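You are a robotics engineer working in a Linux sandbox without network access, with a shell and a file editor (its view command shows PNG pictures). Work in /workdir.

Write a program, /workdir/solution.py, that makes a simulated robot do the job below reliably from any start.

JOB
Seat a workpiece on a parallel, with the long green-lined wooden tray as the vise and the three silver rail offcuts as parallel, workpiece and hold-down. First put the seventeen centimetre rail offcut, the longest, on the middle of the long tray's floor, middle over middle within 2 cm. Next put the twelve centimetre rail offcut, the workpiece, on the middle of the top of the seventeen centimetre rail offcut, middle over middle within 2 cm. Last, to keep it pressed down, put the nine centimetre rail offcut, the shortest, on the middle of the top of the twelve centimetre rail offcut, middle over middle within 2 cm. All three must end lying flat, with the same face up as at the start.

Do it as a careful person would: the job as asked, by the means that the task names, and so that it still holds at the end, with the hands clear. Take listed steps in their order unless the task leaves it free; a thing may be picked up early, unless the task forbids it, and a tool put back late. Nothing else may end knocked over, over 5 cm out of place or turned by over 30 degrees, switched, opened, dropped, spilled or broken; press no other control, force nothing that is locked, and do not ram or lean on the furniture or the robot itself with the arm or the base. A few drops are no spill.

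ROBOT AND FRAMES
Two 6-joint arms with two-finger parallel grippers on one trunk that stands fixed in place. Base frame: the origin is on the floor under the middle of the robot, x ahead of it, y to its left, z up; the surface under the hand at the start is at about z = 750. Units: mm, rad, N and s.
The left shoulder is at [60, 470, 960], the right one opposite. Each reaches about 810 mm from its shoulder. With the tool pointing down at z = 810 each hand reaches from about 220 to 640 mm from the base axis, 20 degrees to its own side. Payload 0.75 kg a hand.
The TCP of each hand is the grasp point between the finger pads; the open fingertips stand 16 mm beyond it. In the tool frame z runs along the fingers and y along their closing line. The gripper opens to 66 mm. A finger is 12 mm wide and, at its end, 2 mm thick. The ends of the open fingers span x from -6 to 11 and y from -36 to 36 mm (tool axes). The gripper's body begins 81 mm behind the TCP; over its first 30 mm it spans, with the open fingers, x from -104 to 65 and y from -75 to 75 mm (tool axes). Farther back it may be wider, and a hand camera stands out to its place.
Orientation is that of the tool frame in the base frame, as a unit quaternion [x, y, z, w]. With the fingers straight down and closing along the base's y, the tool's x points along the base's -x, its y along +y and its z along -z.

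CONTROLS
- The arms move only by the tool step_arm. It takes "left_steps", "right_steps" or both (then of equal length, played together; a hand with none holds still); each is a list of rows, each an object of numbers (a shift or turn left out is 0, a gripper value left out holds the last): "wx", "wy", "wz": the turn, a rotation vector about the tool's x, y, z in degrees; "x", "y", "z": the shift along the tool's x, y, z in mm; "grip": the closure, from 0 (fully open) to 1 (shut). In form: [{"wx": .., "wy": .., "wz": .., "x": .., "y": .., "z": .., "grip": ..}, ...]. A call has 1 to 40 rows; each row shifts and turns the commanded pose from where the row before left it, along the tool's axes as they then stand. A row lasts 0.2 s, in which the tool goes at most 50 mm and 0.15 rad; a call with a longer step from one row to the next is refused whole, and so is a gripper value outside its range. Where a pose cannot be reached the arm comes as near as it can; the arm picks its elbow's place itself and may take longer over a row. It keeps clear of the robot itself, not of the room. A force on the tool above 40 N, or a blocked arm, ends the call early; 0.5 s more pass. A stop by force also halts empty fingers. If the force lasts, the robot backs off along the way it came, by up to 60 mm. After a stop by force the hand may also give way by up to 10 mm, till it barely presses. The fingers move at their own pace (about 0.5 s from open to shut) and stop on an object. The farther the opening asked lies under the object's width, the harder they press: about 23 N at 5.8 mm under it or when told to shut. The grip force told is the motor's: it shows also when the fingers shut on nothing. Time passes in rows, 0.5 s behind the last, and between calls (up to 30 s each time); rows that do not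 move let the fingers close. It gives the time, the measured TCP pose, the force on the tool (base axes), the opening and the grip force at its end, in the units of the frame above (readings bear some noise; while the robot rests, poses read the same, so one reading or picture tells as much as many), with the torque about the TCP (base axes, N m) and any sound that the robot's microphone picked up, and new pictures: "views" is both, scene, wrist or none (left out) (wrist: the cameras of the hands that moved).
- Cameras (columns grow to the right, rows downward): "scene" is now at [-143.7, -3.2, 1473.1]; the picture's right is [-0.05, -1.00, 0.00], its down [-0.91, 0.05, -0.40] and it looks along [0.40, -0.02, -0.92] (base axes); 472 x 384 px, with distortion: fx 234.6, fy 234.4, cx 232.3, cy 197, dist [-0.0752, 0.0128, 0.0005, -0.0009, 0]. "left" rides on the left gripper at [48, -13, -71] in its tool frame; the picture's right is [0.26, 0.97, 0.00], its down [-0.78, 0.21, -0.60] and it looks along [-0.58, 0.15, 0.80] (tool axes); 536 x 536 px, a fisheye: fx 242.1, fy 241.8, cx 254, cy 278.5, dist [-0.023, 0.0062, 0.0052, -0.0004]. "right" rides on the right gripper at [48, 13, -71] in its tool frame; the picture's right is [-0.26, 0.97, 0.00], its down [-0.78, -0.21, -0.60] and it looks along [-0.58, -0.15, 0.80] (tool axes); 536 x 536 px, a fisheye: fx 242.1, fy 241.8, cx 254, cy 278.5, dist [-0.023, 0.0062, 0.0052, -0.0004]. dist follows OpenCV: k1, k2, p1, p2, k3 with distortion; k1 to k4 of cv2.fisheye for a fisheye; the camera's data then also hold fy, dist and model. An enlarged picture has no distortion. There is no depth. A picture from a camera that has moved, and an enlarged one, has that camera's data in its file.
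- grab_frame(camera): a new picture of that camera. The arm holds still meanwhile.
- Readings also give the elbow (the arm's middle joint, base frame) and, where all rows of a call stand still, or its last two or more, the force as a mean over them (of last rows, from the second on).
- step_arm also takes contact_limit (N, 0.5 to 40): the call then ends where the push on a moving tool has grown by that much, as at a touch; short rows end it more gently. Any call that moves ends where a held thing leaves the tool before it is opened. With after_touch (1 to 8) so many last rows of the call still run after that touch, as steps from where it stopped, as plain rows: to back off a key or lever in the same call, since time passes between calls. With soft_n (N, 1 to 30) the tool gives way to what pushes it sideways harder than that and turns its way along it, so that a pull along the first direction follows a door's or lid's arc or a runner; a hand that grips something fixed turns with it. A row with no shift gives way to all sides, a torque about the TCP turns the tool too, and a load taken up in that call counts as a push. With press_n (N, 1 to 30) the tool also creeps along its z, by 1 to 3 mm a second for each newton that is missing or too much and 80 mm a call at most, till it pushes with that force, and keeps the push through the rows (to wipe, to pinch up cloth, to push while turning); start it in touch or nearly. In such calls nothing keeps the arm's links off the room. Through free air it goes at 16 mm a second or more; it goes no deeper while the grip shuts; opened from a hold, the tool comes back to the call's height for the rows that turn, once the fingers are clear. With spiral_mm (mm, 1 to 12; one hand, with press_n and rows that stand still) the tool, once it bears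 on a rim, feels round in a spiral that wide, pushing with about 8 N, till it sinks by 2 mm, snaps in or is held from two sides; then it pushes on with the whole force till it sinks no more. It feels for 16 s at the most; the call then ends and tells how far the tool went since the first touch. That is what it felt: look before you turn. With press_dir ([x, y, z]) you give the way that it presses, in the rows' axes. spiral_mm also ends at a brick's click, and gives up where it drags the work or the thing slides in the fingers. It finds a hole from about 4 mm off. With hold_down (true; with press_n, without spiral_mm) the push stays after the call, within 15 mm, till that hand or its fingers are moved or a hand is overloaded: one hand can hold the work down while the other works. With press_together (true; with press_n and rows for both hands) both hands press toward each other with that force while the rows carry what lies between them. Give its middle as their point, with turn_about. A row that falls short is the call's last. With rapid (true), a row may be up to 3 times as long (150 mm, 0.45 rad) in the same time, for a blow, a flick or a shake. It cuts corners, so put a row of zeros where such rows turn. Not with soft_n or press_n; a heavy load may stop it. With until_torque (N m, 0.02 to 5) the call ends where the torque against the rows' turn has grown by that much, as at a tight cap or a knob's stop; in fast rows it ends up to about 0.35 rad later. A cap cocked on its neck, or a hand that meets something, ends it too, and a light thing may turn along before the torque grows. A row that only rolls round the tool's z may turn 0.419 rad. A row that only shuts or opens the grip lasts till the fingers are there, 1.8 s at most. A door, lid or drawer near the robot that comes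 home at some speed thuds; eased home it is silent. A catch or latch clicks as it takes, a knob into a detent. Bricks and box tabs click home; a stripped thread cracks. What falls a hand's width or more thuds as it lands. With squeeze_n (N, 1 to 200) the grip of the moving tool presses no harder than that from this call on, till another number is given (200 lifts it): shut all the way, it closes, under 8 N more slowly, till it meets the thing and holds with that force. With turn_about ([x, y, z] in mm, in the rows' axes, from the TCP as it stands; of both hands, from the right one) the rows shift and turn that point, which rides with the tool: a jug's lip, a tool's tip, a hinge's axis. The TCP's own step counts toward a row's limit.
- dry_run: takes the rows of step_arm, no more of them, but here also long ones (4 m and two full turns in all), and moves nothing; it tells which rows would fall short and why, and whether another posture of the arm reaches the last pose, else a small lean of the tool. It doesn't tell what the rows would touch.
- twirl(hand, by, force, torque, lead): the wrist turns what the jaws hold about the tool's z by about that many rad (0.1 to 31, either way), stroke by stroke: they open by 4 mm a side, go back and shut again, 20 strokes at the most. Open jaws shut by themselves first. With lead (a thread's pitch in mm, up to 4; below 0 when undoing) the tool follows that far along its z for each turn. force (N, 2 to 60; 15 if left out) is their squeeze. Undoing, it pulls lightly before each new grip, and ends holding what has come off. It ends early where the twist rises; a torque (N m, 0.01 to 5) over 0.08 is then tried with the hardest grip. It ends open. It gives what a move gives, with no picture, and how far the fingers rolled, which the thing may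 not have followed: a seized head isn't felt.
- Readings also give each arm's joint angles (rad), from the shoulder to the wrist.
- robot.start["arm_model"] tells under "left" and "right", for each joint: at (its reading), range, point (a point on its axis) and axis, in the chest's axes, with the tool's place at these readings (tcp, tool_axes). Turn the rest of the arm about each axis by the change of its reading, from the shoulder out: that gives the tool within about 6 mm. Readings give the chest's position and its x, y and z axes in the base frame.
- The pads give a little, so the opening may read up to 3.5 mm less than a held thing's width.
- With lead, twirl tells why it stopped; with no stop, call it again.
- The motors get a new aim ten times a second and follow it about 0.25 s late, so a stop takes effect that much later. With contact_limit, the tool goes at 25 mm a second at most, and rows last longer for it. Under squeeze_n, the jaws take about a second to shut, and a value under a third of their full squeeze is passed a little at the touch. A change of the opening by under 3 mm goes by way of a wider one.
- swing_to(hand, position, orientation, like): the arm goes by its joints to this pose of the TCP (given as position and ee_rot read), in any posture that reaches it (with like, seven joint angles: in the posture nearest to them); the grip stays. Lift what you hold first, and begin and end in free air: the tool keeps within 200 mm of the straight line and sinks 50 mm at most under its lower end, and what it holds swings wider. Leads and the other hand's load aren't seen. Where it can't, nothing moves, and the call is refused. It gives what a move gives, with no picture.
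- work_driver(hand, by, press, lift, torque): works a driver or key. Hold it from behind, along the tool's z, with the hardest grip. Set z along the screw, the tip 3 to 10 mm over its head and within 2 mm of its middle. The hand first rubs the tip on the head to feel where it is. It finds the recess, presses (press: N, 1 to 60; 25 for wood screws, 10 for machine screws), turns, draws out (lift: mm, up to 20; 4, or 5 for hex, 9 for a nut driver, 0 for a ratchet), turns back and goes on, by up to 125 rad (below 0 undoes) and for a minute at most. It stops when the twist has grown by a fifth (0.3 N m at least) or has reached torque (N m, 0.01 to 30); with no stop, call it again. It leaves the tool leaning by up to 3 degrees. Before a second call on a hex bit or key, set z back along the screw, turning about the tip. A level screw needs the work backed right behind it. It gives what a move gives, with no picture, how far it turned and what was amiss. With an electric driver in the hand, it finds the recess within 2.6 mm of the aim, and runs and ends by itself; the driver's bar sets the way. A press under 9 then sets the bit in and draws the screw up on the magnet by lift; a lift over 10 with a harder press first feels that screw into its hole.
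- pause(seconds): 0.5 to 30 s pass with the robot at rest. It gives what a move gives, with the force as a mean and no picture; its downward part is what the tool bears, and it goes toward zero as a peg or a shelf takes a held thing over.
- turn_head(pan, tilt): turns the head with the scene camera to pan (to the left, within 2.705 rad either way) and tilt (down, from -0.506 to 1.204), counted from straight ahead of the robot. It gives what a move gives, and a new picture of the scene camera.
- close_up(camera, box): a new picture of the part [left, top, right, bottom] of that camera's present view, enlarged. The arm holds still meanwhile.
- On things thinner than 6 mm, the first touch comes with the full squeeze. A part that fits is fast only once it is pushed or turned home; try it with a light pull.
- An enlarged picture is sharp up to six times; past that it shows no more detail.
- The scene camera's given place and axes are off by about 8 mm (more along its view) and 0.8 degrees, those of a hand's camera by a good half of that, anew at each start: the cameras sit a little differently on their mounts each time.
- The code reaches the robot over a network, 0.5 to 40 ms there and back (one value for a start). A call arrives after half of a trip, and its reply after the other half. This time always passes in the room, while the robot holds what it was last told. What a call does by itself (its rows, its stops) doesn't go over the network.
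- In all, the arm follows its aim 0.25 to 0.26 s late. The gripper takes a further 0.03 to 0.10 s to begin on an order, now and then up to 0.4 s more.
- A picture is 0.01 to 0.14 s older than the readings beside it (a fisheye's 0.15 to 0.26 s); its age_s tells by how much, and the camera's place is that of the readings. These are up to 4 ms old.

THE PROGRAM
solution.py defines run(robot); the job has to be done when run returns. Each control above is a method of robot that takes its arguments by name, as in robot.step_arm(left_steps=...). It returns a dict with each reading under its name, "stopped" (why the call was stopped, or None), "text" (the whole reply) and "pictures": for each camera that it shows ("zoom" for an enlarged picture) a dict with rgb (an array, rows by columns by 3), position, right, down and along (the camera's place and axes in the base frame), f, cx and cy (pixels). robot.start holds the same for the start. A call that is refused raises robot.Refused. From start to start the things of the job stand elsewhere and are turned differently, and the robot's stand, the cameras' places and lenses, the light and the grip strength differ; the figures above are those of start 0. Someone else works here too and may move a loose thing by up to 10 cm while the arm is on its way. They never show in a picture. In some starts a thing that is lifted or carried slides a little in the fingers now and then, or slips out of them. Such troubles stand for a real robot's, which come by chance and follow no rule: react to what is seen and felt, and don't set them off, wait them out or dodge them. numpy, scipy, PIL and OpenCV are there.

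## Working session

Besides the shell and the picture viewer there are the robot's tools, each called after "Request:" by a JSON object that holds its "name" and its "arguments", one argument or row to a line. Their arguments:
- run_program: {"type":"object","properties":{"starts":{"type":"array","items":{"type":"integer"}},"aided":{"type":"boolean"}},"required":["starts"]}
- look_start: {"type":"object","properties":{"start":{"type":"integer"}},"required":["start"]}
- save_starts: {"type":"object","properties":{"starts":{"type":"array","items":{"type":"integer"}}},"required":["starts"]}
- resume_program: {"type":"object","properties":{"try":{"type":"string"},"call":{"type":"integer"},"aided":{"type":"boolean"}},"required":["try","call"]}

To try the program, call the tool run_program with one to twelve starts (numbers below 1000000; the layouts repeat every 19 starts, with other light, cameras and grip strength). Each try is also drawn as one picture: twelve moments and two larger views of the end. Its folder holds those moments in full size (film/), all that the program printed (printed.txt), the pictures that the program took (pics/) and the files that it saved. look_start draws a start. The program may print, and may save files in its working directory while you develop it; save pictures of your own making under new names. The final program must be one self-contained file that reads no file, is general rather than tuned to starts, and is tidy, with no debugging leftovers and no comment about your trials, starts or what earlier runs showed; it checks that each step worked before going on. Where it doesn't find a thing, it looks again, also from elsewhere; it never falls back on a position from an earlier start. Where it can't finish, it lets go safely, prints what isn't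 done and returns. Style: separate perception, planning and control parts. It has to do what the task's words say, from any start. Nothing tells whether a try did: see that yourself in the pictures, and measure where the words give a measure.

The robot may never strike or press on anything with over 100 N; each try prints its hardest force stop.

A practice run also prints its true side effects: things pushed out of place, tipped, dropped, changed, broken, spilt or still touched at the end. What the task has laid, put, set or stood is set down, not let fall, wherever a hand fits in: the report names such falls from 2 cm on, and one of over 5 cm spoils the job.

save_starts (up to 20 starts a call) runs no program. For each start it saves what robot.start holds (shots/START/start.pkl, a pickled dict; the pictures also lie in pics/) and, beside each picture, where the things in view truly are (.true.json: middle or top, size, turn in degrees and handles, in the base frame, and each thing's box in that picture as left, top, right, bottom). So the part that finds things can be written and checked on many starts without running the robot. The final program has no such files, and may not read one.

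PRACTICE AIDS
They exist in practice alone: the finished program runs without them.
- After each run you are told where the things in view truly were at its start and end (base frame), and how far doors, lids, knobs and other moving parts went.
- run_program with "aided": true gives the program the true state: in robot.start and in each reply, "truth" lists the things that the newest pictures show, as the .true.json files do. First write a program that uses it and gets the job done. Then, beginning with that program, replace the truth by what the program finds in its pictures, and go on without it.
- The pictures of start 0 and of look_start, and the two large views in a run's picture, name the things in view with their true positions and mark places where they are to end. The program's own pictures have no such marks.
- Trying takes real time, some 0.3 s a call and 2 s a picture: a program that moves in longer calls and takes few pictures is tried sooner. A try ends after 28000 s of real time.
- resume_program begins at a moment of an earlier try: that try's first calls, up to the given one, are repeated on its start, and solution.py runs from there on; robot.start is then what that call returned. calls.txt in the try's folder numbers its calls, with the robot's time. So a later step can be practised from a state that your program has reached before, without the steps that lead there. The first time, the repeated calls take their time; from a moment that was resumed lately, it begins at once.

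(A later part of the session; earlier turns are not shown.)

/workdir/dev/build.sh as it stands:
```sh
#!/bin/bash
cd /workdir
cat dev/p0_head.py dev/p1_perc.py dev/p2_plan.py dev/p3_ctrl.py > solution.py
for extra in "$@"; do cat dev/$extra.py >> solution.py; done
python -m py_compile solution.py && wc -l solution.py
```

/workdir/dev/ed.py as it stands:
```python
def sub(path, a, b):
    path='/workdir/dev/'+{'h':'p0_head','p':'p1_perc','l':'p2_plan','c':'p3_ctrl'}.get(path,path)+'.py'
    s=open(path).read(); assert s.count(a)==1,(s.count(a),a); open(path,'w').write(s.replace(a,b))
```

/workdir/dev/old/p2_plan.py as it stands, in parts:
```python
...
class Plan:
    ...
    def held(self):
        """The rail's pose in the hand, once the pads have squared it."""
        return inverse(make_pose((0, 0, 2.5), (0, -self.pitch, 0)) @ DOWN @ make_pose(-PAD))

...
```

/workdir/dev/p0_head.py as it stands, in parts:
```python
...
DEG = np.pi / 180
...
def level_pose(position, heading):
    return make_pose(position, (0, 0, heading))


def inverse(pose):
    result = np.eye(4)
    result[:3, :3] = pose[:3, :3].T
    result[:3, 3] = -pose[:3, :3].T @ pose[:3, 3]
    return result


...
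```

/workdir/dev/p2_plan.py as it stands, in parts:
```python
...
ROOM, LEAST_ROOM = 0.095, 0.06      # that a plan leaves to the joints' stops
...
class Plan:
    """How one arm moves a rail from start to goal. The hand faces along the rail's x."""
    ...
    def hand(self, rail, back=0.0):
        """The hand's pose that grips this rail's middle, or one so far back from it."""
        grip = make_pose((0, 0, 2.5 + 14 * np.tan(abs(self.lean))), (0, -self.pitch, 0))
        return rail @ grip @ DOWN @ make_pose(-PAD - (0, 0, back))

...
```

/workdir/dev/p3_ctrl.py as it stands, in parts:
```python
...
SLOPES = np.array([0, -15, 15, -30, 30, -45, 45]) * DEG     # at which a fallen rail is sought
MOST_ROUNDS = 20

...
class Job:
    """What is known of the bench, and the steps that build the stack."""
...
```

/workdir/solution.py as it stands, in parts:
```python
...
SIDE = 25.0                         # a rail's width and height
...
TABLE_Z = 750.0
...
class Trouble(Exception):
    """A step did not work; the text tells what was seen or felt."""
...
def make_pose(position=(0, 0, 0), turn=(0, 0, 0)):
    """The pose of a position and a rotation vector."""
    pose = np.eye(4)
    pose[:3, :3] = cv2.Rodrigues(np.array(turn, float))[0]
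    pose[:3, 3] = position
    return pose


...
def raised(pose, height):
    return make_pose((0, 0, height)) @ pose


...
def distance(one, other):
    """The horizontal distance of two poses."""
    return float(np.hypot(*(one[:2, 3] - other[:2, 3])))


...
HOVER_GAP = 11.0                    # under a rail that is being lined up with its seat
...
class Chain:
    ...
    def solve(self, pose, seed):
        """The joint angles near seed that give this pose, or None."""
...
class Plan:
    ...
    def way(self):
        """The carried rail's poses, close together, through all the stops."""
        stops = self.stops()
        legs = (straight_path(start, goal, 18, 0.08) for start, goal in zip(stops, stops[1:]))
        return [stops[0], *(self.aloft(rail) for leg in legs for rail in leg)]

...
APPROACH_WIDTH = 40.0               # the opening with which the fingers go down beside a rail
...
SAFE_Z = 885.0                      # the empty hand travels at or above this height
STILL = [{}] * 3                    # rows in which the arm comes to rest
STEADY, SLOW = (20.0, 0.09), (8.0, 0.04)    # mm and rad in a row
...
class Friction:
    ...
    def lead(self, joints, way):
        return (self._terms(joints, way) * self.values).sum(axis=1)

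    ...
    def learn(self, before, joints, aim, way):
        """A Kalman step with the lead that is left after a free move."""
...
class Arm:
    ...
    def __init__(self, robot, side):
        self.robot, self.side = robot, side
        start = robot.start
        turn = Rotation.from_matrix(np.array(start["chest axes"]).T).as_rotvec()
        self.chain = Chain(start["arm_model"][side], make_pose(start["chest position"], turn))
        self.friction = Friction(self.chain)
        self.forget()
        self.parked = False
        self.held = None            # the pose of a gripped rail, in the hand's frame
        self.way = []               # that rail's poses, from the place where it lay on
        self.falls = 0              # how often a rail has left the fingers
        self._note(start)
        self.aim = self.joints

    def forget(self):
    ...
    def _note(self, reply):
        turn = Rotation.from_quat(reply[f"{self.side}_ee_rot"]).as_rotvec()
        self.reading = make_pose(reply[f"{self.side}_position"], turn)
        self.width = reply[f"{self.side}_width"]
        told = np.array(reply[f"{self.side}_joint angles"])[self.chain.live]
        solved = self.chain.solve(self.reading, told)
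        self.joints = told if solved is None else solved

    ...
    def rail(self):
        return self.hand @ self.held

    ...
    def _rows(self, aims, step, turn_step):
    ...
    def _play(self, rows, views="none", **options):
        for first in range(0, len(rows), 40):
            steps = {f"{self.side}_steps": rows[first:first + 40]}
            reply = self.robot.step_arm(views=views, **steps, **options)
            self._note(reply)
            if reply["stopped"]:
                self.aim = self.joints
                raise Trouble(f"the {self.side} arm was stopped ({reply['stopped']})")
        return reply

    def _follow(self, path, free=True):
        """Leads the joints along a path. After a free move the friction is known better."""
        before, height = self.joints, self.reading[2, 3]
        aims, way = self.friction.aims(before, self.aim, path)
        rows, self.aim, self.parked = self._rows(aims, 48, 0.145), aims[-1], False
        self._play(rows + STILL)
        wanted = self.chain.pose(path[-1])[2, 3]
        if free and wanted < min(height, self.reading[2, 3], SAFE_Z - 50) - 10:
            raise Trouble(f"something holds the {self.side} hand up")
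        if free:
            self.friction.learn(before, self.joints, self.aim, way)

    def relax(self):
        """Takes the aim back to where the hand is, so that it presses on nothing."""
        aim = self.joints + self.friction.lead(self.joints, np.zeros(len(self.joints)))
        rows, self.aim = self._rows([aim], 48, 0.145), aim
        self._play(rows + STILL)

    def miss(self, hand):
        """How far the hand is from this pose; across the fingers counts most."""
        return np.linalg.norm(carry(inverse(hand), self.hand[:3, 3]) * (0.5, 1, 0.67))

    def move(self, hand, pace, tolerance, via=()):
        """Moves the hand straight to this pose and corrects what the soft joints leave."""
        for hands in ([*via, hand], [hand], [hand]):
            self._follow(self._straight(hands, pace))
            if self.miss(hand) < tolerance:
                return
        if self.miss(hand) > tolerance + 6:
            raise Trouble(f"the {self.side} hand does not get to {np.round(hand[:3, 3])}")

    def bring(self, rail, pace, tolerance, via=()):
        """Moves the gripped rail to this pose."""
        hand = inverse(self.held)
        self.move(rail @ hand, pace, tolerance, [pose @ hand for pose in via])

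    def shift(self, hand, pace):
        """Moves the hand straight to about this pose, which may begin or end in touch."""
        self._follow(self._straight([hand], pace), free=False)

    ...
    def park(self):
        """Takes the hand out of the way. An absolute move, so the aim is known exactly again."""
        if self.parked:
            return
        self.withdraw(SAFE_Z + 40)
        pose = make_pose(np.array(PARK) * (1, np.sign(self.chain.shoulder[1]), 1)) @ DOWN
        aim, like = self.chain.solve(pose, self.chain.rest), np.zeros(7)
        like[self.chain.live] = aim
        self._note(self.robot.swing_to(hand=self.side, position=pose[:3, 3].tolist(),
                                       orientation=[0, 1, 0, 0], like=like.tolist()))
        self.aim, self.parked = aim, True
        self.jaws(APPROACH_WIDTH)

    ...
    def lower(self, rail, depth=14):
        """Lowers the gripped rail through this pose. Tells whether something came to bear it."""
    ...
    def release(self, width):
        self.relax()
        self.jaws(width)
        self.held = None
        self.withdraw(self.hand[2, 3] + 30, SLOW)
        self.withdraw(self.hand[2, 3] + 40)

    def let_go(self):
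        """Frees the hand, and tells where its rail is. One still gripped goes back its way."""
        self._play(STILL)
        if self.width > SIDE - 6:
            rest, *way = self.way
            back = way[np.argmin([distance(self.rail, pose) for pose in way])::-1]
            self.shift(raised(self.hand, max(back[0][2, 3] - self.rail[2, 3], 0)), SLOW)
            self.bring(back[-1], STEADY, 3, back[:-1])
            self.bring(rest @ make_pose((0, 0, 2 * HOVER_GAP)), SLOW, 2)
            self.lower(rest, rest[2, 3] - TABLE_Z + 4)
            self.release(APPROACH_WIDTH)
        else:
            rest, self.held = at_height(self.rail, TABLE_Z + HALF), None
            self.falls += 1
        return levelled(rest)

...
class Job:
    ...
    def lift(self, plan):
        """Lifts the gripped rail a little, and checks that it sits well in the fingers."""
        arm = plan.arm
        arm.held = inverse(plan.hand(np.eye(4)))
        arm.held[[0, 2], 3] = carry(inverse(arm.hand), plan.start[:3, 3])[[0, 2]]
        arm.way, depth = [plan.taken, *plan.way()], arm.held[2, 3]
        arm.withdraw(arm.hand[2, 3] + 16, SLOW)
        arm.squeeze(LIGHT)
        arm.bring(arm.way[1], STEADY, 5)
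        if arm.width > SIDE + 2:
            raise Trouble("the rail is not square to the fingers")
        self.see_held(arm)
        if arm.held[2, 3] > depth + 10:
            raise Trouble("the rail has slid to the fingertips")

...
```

```bash
cd /workdir; cut -c1-165 runs/040_start57/trace.txt | sed -n 8,70p
```

```text
  #4 fingers [-4.7  1.8  1.4]
  #4 tray None si0.92/1.00 en0.00/1.00 true [373.0, -53.0, 758.0] 3.0
  #4 tray [374.1 -57.8 755. ] h92.7 p0.0 tilt [0.9 0.4] rise -1.4 si1.00/1.00 en1.00/0.86 true [373.0, -53.0, 758.0] 3.0
   c11 t17 l at [266.5  65.6 929.5] err [ 0.5  0.2 -0.6] dq [  0  -5  10  -2 -14   2] fr [-25  19  -5   4] w40.0 el1.53 F21 
  #5 find [170] 170 [246.1  77.1 760.8] h89.6 p-0.2 true [246.0, 83.0, 763.0] 0.0
   dry every row is in reach
PLAN 170 left pitch 10 lean 0 [246.1  77.1 762.5] h-90.4 p0.0 -> [374.1 -57.8 767.5] h-87.3 p0.0
   c14 t20 l at [246.9  94.6 880.8] err [0.7 0.3 1. ] dq [  0  -7   7  -4 -10   4] fr [-21  18  -7   4] w40.0 el1.91 F17 
   c14 l jaws 40.0 -> 40.0 N0.0 at [246.9  94.6 880.8]
   c15 t22 l at [244.3  84.2 824.7] err [-1.9 -0.5 -0.9] dq [  1   2   1  13  -1 -10] fr [-22  17  -8   4] w40.0 el1.92 F6 
  #6 find [170] 170 [246.   75.5 761.1] h89.7 p-0.5 true [246.0, 83.0, 763.0] 0.0
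   dry every row is in reach
   c18 t25 l at [243.7  78.7 797. ] err [-2.3  0.2 -0.6] dq [ 6 -1  5 -5 -4  6] fr [-22  18  -9   5] w40.0 el1.92 F11 
   c19 t26 l at [244.9  79.9 796.9] err [-1.1  1.4 -0.6] dq [ 0  0  3  2  4 -8] fr [-22  18 -10   5] w40.0 el1.92 F13 
  #7 find [170] 170 [246.2  75.6 760.5] h89.5 p-1.0 true [246.0, 83.0, 763.0] 0.0
   c21 t29 l at [247.2  76.5 780.1] err [1.  1.1 0.9] dq [-2 -2 -2 -8  8 10] fr [-21  18  -9   5] w40.0 el1.90 F12 
   c22 t30 l at [248.   72.  770.1] err [ 1.8 -1.7  0.7] dq [-2  1 -4  3 -4  1] fr [-21  18  -9   5] w40.0 el1.90 F10 feel
   c23 l relax at [248.2  72.1 770.4]
  #8 find [170] 
  #8 trackH 170 [246.5  75.7 761.2] h-90.4 p0.6 d [-0.1  0.3  0.7] si1.00/0.9 sl0.97/1.0 fr1.00/1.0 ba0.00/0.0 true [246.0, 83.0, 763.0] 0.0
   c25 l jaws 0 -> 24.8 N33.0 at [248.6  71.6 770.7]
   c26 t36 l at [248.7  74.4 783. ] err [ 0.1 -0.2 -3.6] dq [  1  13 -10  -6   8  -1] fr [-21  18  -9   5] w24.8 el1.89 F18 feel
   c28 t39 l at [246.   74.6 809.8] err [-0.5  3.1 -4.2] dq [ -3   7   5   3   1 -10] fr [-24  19 -10   5] w25.3 el1.88 F12 
  #9 trackH 170 [246.1  78.5 800.6] h-90.8 p-0.5 d [0. 0. 0.] si1.00/0.6 sl1.00/1.0 fr1.00/0.6 ba0.00/0.0 true [246.0, 86.0, 802.0] 0.0 TILT1
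     held [5.7 0.  8.7] h0.0 p-10.0
   c30 t44 l at [372.4 -12.6 812.1] err [ 0.2  3.2 -1.9] dq [-4 -2 10  0  0 -3] fr [-22  19 -14   6] w25.3 el1.13 F23 
  #10 trackH 170 [372.3  -8.5 802.7] h-87.3 p-0.4 d [0. 0. 0.] si1.00/0.6 sl0.90/1.0 fr1.00/0.6 ba0.00/0.0 true [371.0, -2.0, 804.0] 3.0 TILT1
     held [ 5.7 -0.   8.7] h-0.0 p-10.0
  #10 tray [372.5 -59.8 755. ] h92.8 p0.0 tilt [0.9 0.5] rise -1.2 si1.00/0.53 en1.00/0.20 true [373.0, -53.0, 758.0] 3.0
   c32 t47 l at [371.5 -63.  811.6] err [-1.2  1.  -2.4] dq [1 3 1 0 4 0] fr [-24  19 -15   6] w25.3 el0.76 F35 
   c33 t48 l at [372.9 -65.5 789.2] err [ 0.2 -1.5  1.2] dq [  2   5 -13  -3   7   0] fr [-26  19 -10   8] w25.3 el0.76 F9 
  #11 trackH 170 [372.7 -61.2 778.6] h-87.4 p0.4 d [ 0.1  0.2 -0.7] si1.00/0.6 sl0.94/1.0 fr1.00/0.6 ba0.00/0.0 true [372.0, -54.0, 780.0] 3.0 TILT1
     held [5.8 0.2 9.4] h-0.0 p-9.7
  #11 tray [372.7 -59.8 755. ] h92.7 p0.0 tilt [0.9 0.4] rise -1.3 si1.00/0.49 en1.00/0.08 true [373.0, -53.0, 758.0] 3.0
   c36 t51 l at [371.9 -64.5 783.7] err [-0.8 -0.6  1.9] dq [  3 -11  16  -3 -13   4] fr [-26  19 -10   8] w24.6 el0.78 F24 feel
   c37 t53 l at [371.7 -64.3 780.2] err [-1.  -0.4  0.4] dq [ 2 -6 11 -2 -9  3] fr [-26  19 -10   8] w24.6 el0.78 F33 feel
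   c38 t54 l at [371.9 -64.3 779.7] err [-0.8 -0.4  1.9] dq [ 2 -8  9 -2 -6  3] fr [-26  19 -10   8] w24.6 el0.78 F25 feel
   c39 t56 l at [371.8 -64.  777.2] err [-0.9 -0.1  1.5] dq [ 2 -4  3 -3  1  4] fr [-26  19 -10   8] w24.6 el0.77 F31 feel
   c40 t57 l at [374.1 -68.1 777.2] err [ 1.4 -4.2  3.4] dq [  2  -3  -3   0 -15   1] fr [-26  19 -10   8] w24.6 el0.76 F7 feel
   c41 l relax at [374.  -68.6 777.2]
   c42 l jaws 54.0 -> 53.5 N0.0 at [373.9 -68.8 777.8]
   c43 t61 l at [371.1 -64.3 808.2] err [-2.2 -1.1  0.4] dq [ 4 -2  2 -1  0  1] fr [-26  19 -10   8] w53.5 el0.80 F35 feel
   c44 t63 l at [367.6 -58.9 849.8] err [-2.7 -2.1  1.5] dq [ 5 -2 -1  1  0  1] fr [-26  19 -10   8] w53.5 el0.82 F34 feel
  #12 tray [373.  -58.4 755. ] h92.7 p0.0 tilt [ 1.1 -0. ] rise -1.6 si1.00/0.85 en0.73/0.47 true [373.0, -53.0, 758.0] 3.0
  #12 trackS 170 [373.3 -64.5 766.8] h92.8 p0.0 d [-6.2 -0.1 -0.7] si1.00/1.0 sl1.00/1.0 fr1.00/1.0 ba1.00/1.0 true [373.0, -58.0, 768.0] 3.0
   c46 t66 l at [362.9 -46.6 926.9] err [-2.6 -1.9  1.9] dq [ 5  1 -8  1  6  4] fr [-26  19 -10   8] w53.5 el0.78 F9 feel
   c48 l jaws 40.0 -> 39.8 N0.0 at [ 306.9  400.7 1021.3]
PRINT Not done: the 120 mm rail is not seated.
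PRINT Not done: the 90 mm rail is not seated.
```

```bash
cd /workdir; for r in 024_start13 024_start24 033_start41 022_start25; do echo == $r; grep -E '^   (c[0-9]+ t|STOPPED|c[0-9]+ . jaws)' runs/$r/trace.txt | grep -B2 -A5 STOPPED | cut -c1-140 | head -12; done; grep -l 'passed its limit\|blocked' runs/*/printed.txt
```

```text
== 024_start13
   c114 t180 l at [415.7 356.8 787. ] err [-0.3  0.5 -0.8] dq [ 0  0  3 -2 -5  3] fr [-22  20 -11   8] w24.8 el1.76 F10 feel
   c116 t183 l at [412.2 356.2 811.8] err [ 0.5  0.6 -1.3] dq [-2  7 -5  0  4  2] fr [-24  21 -10   8] w24.9 el1.77 F16 
   STOPPED step_arm stopped in row 18 (left hand): the held thing left the tool; the comma [416.8, 205.6, 809.3] [300.3, -400.4, 1025.3]
   c120 t191 l at [423.4 239.3 936.3] err [ 2.9 -1.9 11.4] dq [ -2 -14 -18   6  13   1] fr [-24  21 -10   8] w0.0 el1.63 F8 feel
   c122 l jaws 40.0 -> 39.8 N0.0 at [ 300.5  394.2 1025.5]
   c123 t198 l at [427.3  25.3 932.8] err [ 0.4 -2.3 -0.9] dq [  1   8 -11   2   2  -1] fr [-30  21  -4   7] w39.8 el1.00 F17 
   c125 t201 l at [441.5 188.2 931.4] err [-2.7  0.4  1.4] dq [  3 -13  17   0  -9   2] fr [-23  17 -11   5] w39.8 el1.34 F20 
   c128 t210 l at [409.1 270.2 878.1] err [1.8 1.6 0.3] dq [-4  0 -2 -3 -2  3] fr [-23  17 -10   5] w39.8 el1.75 F14 
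== 024_start24
   c33 t50 r at [279.9 -46.  783.9] err [ 0.1 -0.  -3.7] dq [ -1  13 -10   1   7  -1] fr [-22  17  -8   9] w24.9 el1.49 F11 feel
   c35 t52 r at [279.6 -46.6 809.2] err [ 1.8 -0.8 -3.9] dq [-4 10 -4  0 -1 -5] fr [-26  20  -7   8] w25.3 el1.48 F10 
   STOPPED step_arm stopped in row 13 (right hand): the held thing left the tool; the comm [299.9, 400.0, 1025.1] [355.4, -29.1, 805.5]
   c39 t60 r at [349.6 -27.4 945.2] err [-1.   2.5 20.4] dq [  3 -44  11   4 -14   2] fr [-26  20  -7   8] w0.0 el0.97 F9 feel
   c41 r jaws 40.0 -> 40.2 N0.1 at [ 297.7 -395.4 1025.1]
   c42 t67 r at [391.  -63.6 966.2] err [-1.7  1.2  3.7] dq [ 5 -7 -1 -2  2  4] fr [-21  20  -7   8] w40.2 el1.06 F24 
   c44 t72 r at [295.6 -64.7 959. ] err [-0.3  0.2 -1.1] dq [ 0  3 -1  1  1  2] fr [-22  21  -7   8] w40.2 el1.31 F21 
   c47 t76 r at [326.7 -27.6 904.2] err [ 2.5 -0.5 -1.3] dq [-4  4 -2 -1 -3 -2] fr [-24  20  -6   8] w40.2 el0.96 F28 
--
   c172 t286 l at [305.9 244.4 784.9] err [ 0.4  0.4 -0.9] dq [-2  3  0  0 -3  5] fr [-31  19  -2   2] w24.4 el2.18 F14 feel
   c174 t288 l at [305.9 246.4 810.1] err [-1.   2.4 -2.2] dq [ -5   7   0   6   7 -10] fr [-33  21  -2   2] w25.2 el2.18 F11 
   STOPPED step_arm stopped in row 28 (left hand): the held thing left the tool; the comma [374.0, 83.6, 833.7] [300.1, -400.1, 1024.9]
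== 033_start41
   c26 t36 r at [252.2  28.8 791.6] err [1.  1.8 2.4] dq [ -1   0 -10   0   5  -1] fr [-26  23 -17  14] w24.9 el1.14 F11 feel
   c28 t38 r at [251.3  30.  815.5] err [0.2 3.  2.4] dq [  1   6 -20   3  12   1] fr [-28  24 -13  11] w25.0 el1.11 F10 
   STOPPED step_arm stopped in row 13 (right hand): the held thing left the tool; the comm [300.0, 400.4, 1025.7] [335.2, -74.8, 814.3]
   c31 r jaws 0 -> 0.0 N16.2 at [331.9 -75.3 816.3]
   c32 t46 r at [336.2 -71.7 939.1] err [ 4.8  3.9 14.1] dq [ -4 -13 -27   0   9   2] fr [-28  24 -13  11] w0.0 el1.30 F8 feel
   c34 r jaws 40.0 -> 40.0 N0.2 at [ 299.5 -396.  1025.4]
   c35 t53 r at [402.1 -87.  934.3] err [2.1 2.2 4.3] dq [ -1   4 -21   1  10   0] fr [-31  24  -2   9] w40.0 el1.13 F20 
   c37 t56 r at [ 397.5 -161.9  963. ] err [-0.  -0.1  3. ] dq [-1 -9  4  2 -5 -2] fr [-26  22  -4   8] w40.0 el1.37 F21 
--
   c53 t81 r at [280.6 -30.  785.5] err [-0.9 -1.4 -4.3] dq [-1  6  5  3 -6  0] fr [-26  20  -1   4] w24.9 el1.41 F9 feel
   c55 t83 r at [278.6 -30.1 810.1] err [-1.8 -2.2 -4.1] dq [ -2   1  14   8 -11  -4] fr [-27  20  -3   6] w25.2 el1.40 F11 
   STOPPED step_arm stopped in row 17 (right hand): the held thing left the tool; the comm [299.5, 400.5, 1025.7] [371.2, -131.0, 812.9]
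== 022_start25
   c198 t342 r at [ 282.2 -183.6  784.2] err [-0.8 -0.2 -0.7] dq [ 1  1  3  0 -3 10] fr [-26  21  -6   7] w24.6 el2.08 F11 feel
   c200 t345 r at [ 281.  -185.   811.3] err [-1.5 -1.7 -0.2] dq [-1 -4  8  3 -2 10] fr [-24  20  -9   8] w24.9 el2.07 F11 
   STOPPED step_arm stopped in row 20 (right hand): the held thing left the tool; the comm [299.2, 400.2, 1026.6] [389.6, -234.4, 812.9]
   c204 t354 r at [ 393.9 -239.9  941.2] err [ 1.3 -1.5 16.2] dq [ -7 -45   7   5  -6  -8] fr [-24  20  -9   8] w0.0 el1.74 F9 feel
   c206 r jaws 40.0 -> 40.1 N0.1 at [ 300.9 -399.7 1024.2]
   c207 t360 r at [408.2 -88.5 991.8] err [-0.4 -1.3  1.8] dq [-3 -3 -1  4  6  5] fr [-22  20  -8   8] w40.1 el0.96 F25 
   c209 t364 r at [ 421.7 -217.   987.8] err [ 0.2  0.5 -2.2] dq [ 1  2  5 -1 -8 -7] fr [-23  21 -11   7] w40.1 el1.44 F20 
   c212 t373 r at [ 384.7 -297.4  894.6] err [ 1.  -0.4  1.5] dq [-1  0 -8 -6  8  0] fr [-23  21  -7   8] w40.1 el2.01 F16 
--
   c315 r jaws 0 -> 25.0 N19.9 at [266.  -32.8 769.9]
   c316 t559 r at [265.6 -33.1 783.9] err [-0.4 -0.3 -2. ] dq [ 0  4  1  1 -3  0] fr [-27  20  -5   7] w25.0 el1.52 F10 feel
   STOPPED step_arm stopped in row 5 (right hand): the held thing left the tool; the comma [299.1, 400.1, 1024.8] [268.5, -31.1, 814.4]
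runs/008_start0/printed.txt
runs/011_start0/printed.txt
runs/034_start57/printed.txt
runs/037_start57/printed.txt
runs/039_start57/printed.txt
```

```bash
cd /workdir/dev; cat ../runs/039_start57/calls.txt | tail -8; cat > /tmp/e.py <<'EOF'
from ed import sub
sub('c', """        self.falls = 0              # how often a rail has left the fingers
        self._note(start)
        self.aim = self.joints
""", """        self.returns = 0            # how often it was to go back there
        self.falls = 0              # how often a rail has left the fingers
        self._note(start)
        self.aim, self.aim_known = self.joints, False
""")
sub('c', """            if reply["stopped"]:
                self.aim = self.joints
""", """            if reply["stopped"]:
                self.aim, self.aim_known = self._idle_aim(), False
""")
sub('c', """        wanted = self.chain.pose(path[-1])[2, 3]
        if free and wanted < min(height, self.reading[2, 3], SAFE_Z - 50) - 10:
            raise Trouble(f"something holds the {self.side} hand up")
        if free:
            self.friction.learn(before, self.joints, self.aim, way)

    def relax(self):
        \"\"\"Takes the aim back to where the hand is, so that it presses on nothing.\"\"\"
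        aim = self.joints + self.friction.lead(self.joints, np.zeros(len(self.joints)))
        rows, self.aim = self._rows([aim], 48, 0.145), aim
""", """        if free:
            self.friction.learn(before, self.joints, self.aim, way)
            if self.chain.pose(path[-1])[2, 3] < min(height, self.reading[2, 3], SAFE_Z - 50) - 10:
                raise Trouble(f"something holds the {self.side} hand up")

    def _idle_aim(self):
        \"\"\"The aim that just bears the arm where it is.\"\"\"
        return self.joints + self.friction.lead(self.joints, np.zeros(len(self.joints)))

    def _aim_anew(self, aim):
        \"\"\"An absolute move. After a stop, only this makes the aim exactly known again.\"\"\"
        pose, like = self.chain.pose(aim), np.zeros(7)
        like[self.chain.live] = aim
        turn = Rotation.from_matrix(pose[:3, :3]).as_quat()
        self._note(self.robot.swing_to(hand=self.side, position=pose[:3, 3].tolist(),
                                       orientation=turn.tolist(), like=like.tolist()))
        self.aim, self.aim_known = aim, True

    def relax(self):
        \"\"\"Takes the aim back to where the hand is, so that it presses on nothing.\"\"\"
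        aim = self._idle_aim()
        rows, self.aim = self._rows([aim], 48, 0.145), aim
""")
sub('c', """        \"\"\"Takes the hand out of the way. An absolute move, so the aim is known exactly again.\"\"\"
""", """        \"\"\"Takes the hand out of the way.\"\"\"
""")
sub('c', """        aim, like = self.chain.solve(pose, self.chain.rest), np.zeros(7)
        like[self.chain.live] = aim
        self._note(self.robot.swing_to(hand=self.side, position=pose[:3, 3].tolist(),
                                       orientation=[0, 1, 0, 0], like=like.tolist()))
        self.aim, self.parked = aim, True
""", """        self._aim_anew(self.chain.solve(pose, self.chain.rest))
        self.parked = True
""")
sub('c', """    def let_go(self):
        \"\"\"Frees the hand, and tells where its rail is. One still gripped goes back its way.\"\"\"
        self._play(STILL)
        if self.width > SIDE - 6:
            rest, *way = self.way
            back = way[np.argmin([distance(self.rail, pose) for pose in way])::-1]
            self.shift(raised(self.hand, max(back[0][2, 3] - self.rail[2, 3], 0)), SLOW)
            self.bring(back[-1], STEADY, 3, back[:-1])
            self.bring(rest @ make_pose((0, 0, 2 * HOVER_GAP)), SLOW, 2)
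            self.lower(rest, rest[2, 3] - TABLE_Z + 4)
            self.release(APPROACH_WIDTH)
        else:
""", """    def take_back(self):
        \"\"\"Carries the gripped rail back its way, to just over the pose that it gives.\"\"\"
        rest, *way = self.way
        back = way[np.argmin([distance(self.rail, pose) for pose in way])::-1]
        self.shift(raised(self.hand, max(back[0][2, 3] - self.rail[2, 3], 0)), SLOW)
        if not self.aim_known:
            self._aim_anew(self._idle_aim())
        self.bring(back[-1], STEADY, 3, back[:-1])
        self.bring(rest @ make_pose((0, 0, 2 * HOVER_GAP)), SLOW, 2)
        return rest

    def let_go(self):
        \"\"\"Frees the hand, and tells where its rail is.

        One still gripped goes back to where it lay or, if that keeps failing, straight down.
        \"\"\"
        self._play(STILL)
        if self.width > SIDE - 6:
            self.returns += 1
            rest = self.take_back() if self.returns <= 3 else raised(self.rail, -4)
            self.lower(rest, rest[2, 3] - TABLE_Z + 4)
            rest = self.rail
            self.release(APPROACH_WIDTH)
        else:
""")
sub('c', """        arm.way, depth = [plan.taken, *plan.way()], arm.held[2, 3]
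""", """        arm.way, arm.returns, depth = [plan.taken, *plan.way()], 0, arm.held[2, 3]
""")
EOF
PYTHONPATH=. python /tmp/e.py; cd ..; dev/build.sh; awk 'length>100' solution.py; python dev/unused.py
```

```text
40 62.8 s step_arm
41 64.8 s step_arm
42 66.7 s step_arm
43 67.4 s swing_to
44 69.4 s step_arm
45 71.3 s step_arm
46 73.2 s step_arm
47 75.1 s step_arm
1514 solution.py
unused def run
```

```bash
cd /workdir; cat > dev/after_stop.py <<'EOF'

_init = Job.__init__
def _init2(job, robot):
    _init(job, robot)
    arm = job.arms[0]
    arm.friction.values[1:3] = np.array([(-26, 19), (-10, 8)]) / 1000
    arm.friction.doubt *= 0.1
    seat = level_pose((374, -58, 767.5), -87.3 * DEG)
    plan = Plan(arm, level_pose((246, 77, 762.5), -90.4 * DEG), seat, seat, ROOM, 10 * DEG)
    arm.held = inverse(plan.hand(np.eye(4)))
    arm.way = [plan.taken, *plan.way()]
    arm.aim = arm._idle_aim()
    job.stack_in_doubt = True
Job.__init__ = _init2
EOF
dev/build.sh harness after_stop
```

```text
1626 solution.py
```

Request:
{"name": "resume_program", "arguments": {
  "try": "034_start57",
  "call": 35,
  "aided": true
}}

```text
start 57: the program ran to its end; ended at 279 s after 139 calls; force stops 1, the hardest at 40 N; side effects: none; picture: runs/041_start57/film.png
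truly, at the start (base frame, mm): seventeen centimetre rail offcut middle [246.0, 83.0, 763.0], turned 0.0 degrees; capture tray top [373.0, -53.0, 755.0], turned 3.0 degrees; twelve centimetre rail offcut middle [285.0, -267.0, 763.0], turned -90.0 degrees; nine centimetre rail offcut middle [333.0, 343.0, 763.0], turned -90.0 degrees; sponge middle [550.0, 265.0, 766.0]; kitchen scale tare button middle [564.0, 365.0, 769.0], slid to -0.0 (shut 0.0, open 2.0); weighing tray middle [430.0, 420.0, 758.0], turned -90.0 degrees; capture tray middle [373.0, -53.0, 758.0], turned 3.0 degrees; clock minutes button middle [521.0, -209.0, 771.0], slid to -0.0 (shut 0.0, open 3.0); eraser middle [515.0, -135.0, 756.0], turned -15.0 degrees; clock start button middle [521.0, -248.0, 771.0], slid to -0.0 (shut 0.0, open 3.0); clock rocker middle [569.0, -270.0, 813.0], turned to -6.0 degrees (shut -6.0, open 6.0); rubber stamp middle [670.0, 90.0, 789.0], turned -80.0 degrees; kitchen scale middle [650.0, 420.0, 759.0], turned -90.0 degrees; score card middle [560.0, -40.0, 750.0], turned -86.0 degrees; chess clock middle [563.0, -270.0, 779.0], turned -90.0 degrees
truly, at the end (base frame, mm): seventeen centimetre rail offcut middle [373.0, -54.0, 768.0], turned 3.0 degrees; capture tray top [373.0, -53.0, 755.0], turned 3.0 degrees; twelve centimetre rail offcut middle [374.0, -53.0, 793.0], turned 3.0 degrees; nine centimetre rail offcut middle [371.0, -53.0, 818.0], turned 3.0 degrees; weighing tray middle [430.0, 420.0, 758.0], turned -90.0 degrees; clock reset button middle [521.0, -287.0, 771.0], slid to -0.0 (shut 0.0, open 3.0); kitchen scale tare button middle [564.0, 365.0, 769.0], slid to -0.0 (shut 0.0, open 2.0); clock rocker middle [569.0, -270.0, 813.0],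 turned to -6.0 degrees (shut -6.0, open 6.0); clock start button middle [521.0, -248.0, 771.0], slid to -0.0 (shut 0.0, open 3.0); sponge middle [550.0, 265.0, 766.0]; chess clock middle [563.0, -270.0, 779.0], turned -90.0 degrees; black king middle [608.0, -563.0, 834.0], turned -96.0 degrees; battery lid middle [610.0, -270.0, 778.0], turned to -0.0 degrees (shut 0.0, open 88.0); kitchen scale middle [650.0, 420.0, 759.0], turned -90.0 degrees; eraser middle [515.0, -135.0, 756.0], turned -15.0 degrees; black pawn middle [663.0, -512.0, 813.0], turned -90.0 degrees
truly, parts that move: kitchen scale tare button slides from 0 (shut) to 2 (open) mm: -0 at the start, -0 to -0 on the way, -0 at the end; clock minutes button slides from 0 (shut) to 3 (open) mm: -0 at the start, -0 to -0 on the way, -0 at the end; clock start button slides from 0 (shut) to 3 (open) mm: -0 at the start, -0 to -0 on the way, -0 at the end; clock rocker turns from -6 (shut) to 6 (open) degrees: -6 at the start, -6 to -6 on the way, -6 at the end; battery lid turns from 0 (shut) to 88 (open) degrees: -0 at the start, -0 to -0 on the way, -0 at the end; ink pad lid turns from 0 (shut) to 130 (open) degrees: -0 at the start, -0 to -0 on the way, -0 at the end; clock reset button slides from 0 (shut) to 3 (open) mm: -0 at the start, -0 to -0 on the way, -0 at the end; battery lid catch slides from 0 (shut) to 9 (open) mm: 0 at the start, 0 to 0 on the way, 0 at the end
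The three rails are stacked in the middle of the tray.
170r0 120r0 90l15 calls 139 pics 31 t 279 real 309
```

```bash
cd /workdir; cut -c1-150 runs/041_start57/trace.txt | sed -n 1,24p
```

```text
   c2 t55 l at [370.1 -57.1 803.5] err [-1.3  1.4 -9.9] dq [  0  28 -23   1  18   0] fr [-26  19 -10   8] w24.9 el0.71 F10 feel
   c4 t61 l at [245.8  73.3 812.8] err [-0.2 -1.8 -0.6] dq [ 1  6 -8  4  4  0] fr [-31  20  -5   8] w24.9 el1.85 F20 
   c5 t62 l at [246.2  74.6 794. ] err [ 0.2 -0.5  0.6] dq [ 1 -2  2 -1 -5 -2] fr [-30  20  -6   8] w24.9 el1.87 F7 
   c7 t66 l at [245.1  75.3 776.4] err [-0.9  0.2  1. ] dq [ 2 -6  7 -1 -7  1] fr [-30  20  -6   8] w24.8 el1.88 F5 feel
   c8 t67 l at [246.8  76.  774.2] err [0.8 0.9 0.8] dq [-2 -3  2 -3  0 -3] fr [-30  20  -6   8] w24.8 el1.87 F14 feel
   c9 t68 l at [247.4  75.4 772.4] err [1.4 0.3 1. ] dq [-3 -2 -1 -3  3 -3] fr [-30  20  -6   8] w24.8 el1.87 F15 feel
   c10 t70 l at [247.8  74.3 771.9] err [ 1.8 -0.8  2.5] dq [-3 -4 -3 -2  2 -4] fr [-30  20  -6   8] w24.8 el1.87 F16 feel
   c11 t71 l at [248.1  72.9 771. ] err [ 2.1 -2.2  3.6] dq [-2 -7 -1  2 -6 -2] fr [-30  20  -6   8] w24.8 el1.87 F12 feel
   c12 l relax at [248.6  73.2 771.2]
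   c13 l jaws 40.0 -> 39.8 N0.1 at [249.   72.6 771.3]
   c14 t76 l at [250.   77.7 803.2] err [ 1.2 -0.6  1.9] dq [ -4  -2  -5   7   6 -11] fr [-30  20  -6   8] w39.8 el1.88 F18 feel
   c15 t78 l at [250.5  86.2 843.8] err [0.7 0.8 0.6] dq [-2  0 -3 -1  8 -4] fr [-30  20  -6   8] w39.8 el1.88 F14 feel
   c16 t80 l at [250.7 102.  926.7] err [0.4 0.6 1.7] dq [ 0 -6  3 -4 -2  2] fr [-30  20  -6   8] w39.8 el1.83 F10 feel
   c17 l jaws 40.0 -> 39.8 N0.1 at [ 303.   397.4 1024.8]
   c18 r jaws 40.0 -> 40.0 N0.0 at [ 299.6 -400.3 1024.9]
  #1 tray [375.2 -35.3 756.4] h93.1 p0.1 si1.00/1.00 en1.00/1.00 true [373.0, -53.0, 758.0] 3.0
  #1 find [170, 120, 90] 170 [252.8  94.5 764.1] h89.9 p0.0 true [250.0, 78.0, 763.0] 0.0
  #2 find [120, 90] 120 [ 284.2 -246.2  769.6] h0.0 p-0.1 true [285.0, -267.0, 763.0] -90.0
  #3 find [90] 90 [327.4 353.8 779. ] h0.5 p-0.1 true [333.0, 343.0, 763.0] -90.0
   c23 t90 r at [387.3 -15.7 934.9] err [-0.9  1.7  2.3] dq [ 3 -4  0  1 -4  3] fr [-26  22  -6   8] w40.0 el0.91 F25 
  #4 fingers [ 3.6 -5.8  1.2]
  #4 tray None si0.98/0.94 en0.00/0.88 true [373.0, -53.0, 758.0] 3.0
  #4 tray [372.  -61.5 755. ] h92.6 p0.0 tilt [-2.1 -1.9] rise -0.8 si1.00/0.96 en1.00/0.89 true [373.0, -53.0, 758.0] 3.0
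  #4 find [170] 170 [250.8  70.3 764.9] h89.5 p0.4 true [250.0, 78.0, 763.0] 0.0
```

```bash
cd /workdir; dev/build.sh harness after_stop; sed -i 's/^    job.stack_in_doubt = True$/    job.stack_in_doubt = True; arm.returns = 3/; s/^MOST_ROUNDS = 20/MOST_ROUNDS = 1/' solution.py; tail -4 solution.py
```

```text
1626 solution.py
    arm.way = [plan.taken, *plan.way()]
    arm.aim = arm._idle_aim()
    job.stack_in_doubt = True; arm.returns = 3
Job.__init__ = _init2
```

Request:
{"name": "resume_program", "arguments": {
  "try": "034_start57",
  "call": 35,
  "aided": true
}}

```text
start 57: the program ran to its end; ended at 147 s after 63 calls; force stops 1, the hardest at 40 N; side effects: none; picture: runs/042_start57/film.png
truly, at the start (base frame, mm): seventeen centimetre rail offcut middle [246.0, 83.0, 763.0], turned 0.0 degrees; capture tray top [373.0, -53.0, 755.0], turned 3.0 degrees; twelve centimetre rail offcut middle [285.0, -267.0, 763.0], turned -90.0 degrees; nine centimetre rail offcut middle [333.0, 343.0, 763.0], turned -90.0 degrees; sponge middle [550.0, 265.0, 766.0]; kitchen scale tare button middle [564.0, 365.0, 769.0], slid to -0.0 (shut 0.0, open 2.0); weighing tray middle [430.0, 420.0, 758.0], turned -90.0 degrees; capture tray middle [373.0, -53.0, 758.0], turned 3.0 degrees; clock minutes button middle [521.0, -209.0, 771.0], slid to -0.0 (shut 0.0, open 3.0); eraser middle [515.0, -135.0, 756.0], turned -15.0 degrees; clock start button middle [521.0, -248.0, 771.0], slid to -0.0 (shut 0.0, open 3.0); clock rocker middle [569.0, -270.0, 813.0], turned to -6.0 degrees (shut -6.0, open 6.0); rubber stamp middle [670.0, 90.0, 789.0], turned -80.0 degrees; kitchen scale middle [650.0, 420.0, 759.0], turned -90.0 degrees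; score card middle [560.0, -40.0, 750.0], turned -86.0 degrees; chess clock middle [563.0, -270.0, 779.0], turned -90.0 degrees
truly, at the end (base frame, mm): seventeen centimetre rail offcut middle [373.0, -55.0, 768.0], turned 3.0 degrees; capture tray top [373.0, -53.0, 755.0], turned 3.0 degrees; twelve centimetre rail offcut middle [375.0, -55.0, 793.0], turned 3.0 degrees; nine centimetre rail offcut middle [333.0, 343.0, 763.0], turned -90.0 degrees; weighing tray middle [430.0, 420.0, 758.0], turned -90.0 degrees; clock rocker middle [569.0, -270.0, 813.0], turned to -6.0 degrees (shut -6.0, open 6.0); kitchen scale tare button middle [564.0, 365.0, 769.0], slid to -0.0 (shut 0.0, open 2.0); sponge middle [550.0, 265.0, 766.0]; chess clock middle [563.0, -270.0, 779.0], turned -90.0 degrees; black king middle [608.0, -563.0, 834.0], turned -96.0 degrees; battery lid middle [610.0, -270.0, 778.0], turned to -0.0 degrees (shut 0.0, open 88.0); eraser middle [515.0, -135.0, 756.0], turned -15.0 degrees; black pawn middle [663.0, -512.0, 813.0], turned -90.0 degrees; kitchen scale middle [650.0, 420.0, 759.0], turned -90.0 degrees; capture tray middle [373.0, -53.0, 758.0], turned 3.0 degrees
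truly, parts that move: kitchen scale tare button slides from 0 (shut) to 2 (open) mm: -0 at the start, -0 to -0 on the way, -0 at the end; clock minutes button slides from 0 (shut) to 3 (open) mm: -0 at the start, -0 to -0 on the way, -0 at the end; clock start button slides from 0 (shut) to 3 (open) mm: -0 at the start, -0 to -0 on the way, -0 at the end; clock rocker turns from -6 (shut) to 6 (open) degrees: -6 at the start, -6 to -6 on the way, -6 at the end; battery lid turns from 0 (shut) to 88 (open) degrees: -0 at the start, -0 to -0 on the way, -0 at the end; ink pad lid turns from 0 (shut) to 130 (open) degrees: -0 at the start, -0 to -0 on the way, -0 at the end; clock reset button slides from 0 (shut) to 3 (open) mm: -0 at the start, -0 to -0 on the way, -0 at the end; battery lid catch slides from 0 (shut) to 9 (open) mm: 0 at the start, 0 to 0 on the way, 0 at the end
Not done: the 90 mm rail is not seated.
120r0 calls 63 pics 13 t 147 real 117
```

```bash
cd /workdir; cut -c1-150 runs/042_start57/trace.txt | sed -n 1,24p
```

```text
   c3 t55 l at [371.  -58.4 787.3] err [-0.4  0.1 -0.4] dq [ 0 -1  4  0 -3  0] fr [-26  19 -10   8] w24.7 el0.75 F10 feel
   c4 t57 l at [371.3 -58.8 783.7] err [-0.1 -0.3 -2. ] dq [ 1  2  3 -1 -7  3] fr [-26  19 -10   8] w24.7 el0.75 F4 feel
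   c5 t58 l at [371.2 -58.6 783.2] err [-0.2 -0.1 -0.5] dq [ 1 -2  5 -1 -6  3] fr [-26  19 -10   8] w24.7 el0.76 F4 feel
   c6 t59 l at [370.7 -57.  777.9] err [-0.7  1.5 -3.8] dq [ 0  4  4 -2 -1 -4] fr [-26  19 -10   8] w24.7 el0.76 F17 feel
   c7 t61 l at [370.9 -58.4 777.6] err [-0.5  0.1 -2.1] dq [ 1  6 -6 -1  4  0] fr [-26  19 -10   8] w24.7 el0.75 F28 feel
   c8 t62 l at [371.  -58.2 776.3] err [-0.4  0.3 -1.4] dq [  1  -3  11   0 -10   3] fr [-26  19 -10   8] w24.7 el0.76 F35 feel
   c9 t63 l at [370.7 -58.3 776.2] err [-0.7  0.2  0.5] dq [ 1 -4  7  0 -3  4] fr [-26  19 -10   8] w24.7 el0.76 F33 feel
   c10 t65 l at [370.8 -58.4 776.2] err [-0.6  0.1  2.5] dq [ 0 -7  6  2  1  3] fr [-26  19 -10   8] w24.7 el0.76 F33 feel
   c11 t66 l at [371.5 -59.6 776.1] err [ 0.1 -1.1  4.4] dq [ 0 -9  4  2 -1  2] fr [-26  19 -10   8] w24.7 el0.76 F23 feel
   c12 l relax at [371.7 -59.9 776.2]
   c13 l jaws 40.0 -> 39.7 N0.0 at [371.8 -60.  776. ]
   c14 t71 l at [370.1 -53.2 800.2] err [-1.4  1.2 -5.8] dq [ 0 10 -2  3  3  2] fr [-26  19 -10   8] w39.7 el0.79 F35 feel
   c15 t72 l at [369.6 -45.1 835.2] err [-0.4  0.9 -5. ] dq [ 1  7  3 -3 -3  2] fr [-26  19 -10   8] w39.7 el0.82 F33 feel
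   c16 t75 l at [369.7 -29.2 920.2] err [ 0.2  0.5 -4.8] dq [ -1  18 -19   2  17  -1] fr [-26  19 -10   8] w39.7 el0.74 F10 feel
   c17 l jaws 40.0 -> 39.7 N0.0 at [ 303.1  397.7 1025.1]
   c18 r jaws 40.0 -> 40.0 N0.0 at [ 299.6 -400.6 1025. ]
  #1 tray [374.9 -35.3 756.9] h93.1 p0.1 si1.00/1.00 en1.00/1.00 true [373.0, -53.0, 758.0] 3.0
  #1 find [170, 120, 90] 170 [378.6 -38.  764.9] h92.9 p-0.0 true [373.0, -55.0, 768.0] 3.0
  #2 find [120, 90] 120 [ 284.2 -246.2  769.6] h0.0 p-0.1 true [285.0, -267.0, 763.0] -90.0
  #3 find [90] 90 [327.4 353.8 779. ] h0.4 p-0.1 true [333.0, 343.0, 763.0] -90.0
   c23 t85 r at [389.2 -16.7 936.6] err [1.3 0.6 4. ] dq [-2 -2 -9  1  3 -1] fr [-28  21   0   7] w40.0 el0.90 F25 
  #4 fingers [ 3.6 -5.5  1.2]
  #4 tray None si0.98/0.94 en0.00/0.88 true [373.0, -53.0, 758.0] 3.0
  #4 tray [371.7 -61.5 755. ] h92.7 p0.0 tilt [-2.1 -1.8] rise -1.1 si1.00/0.96 en1.00/0.89 true [373.0, -53.0, 758.0] 3.0
```

```bash
cd /workdir; mkdir -p dev/old/v10; cp dev/p[0-3]_*.py dev/old/v10/; dev/build.sh harness
```

```text
1612 solution.py
```

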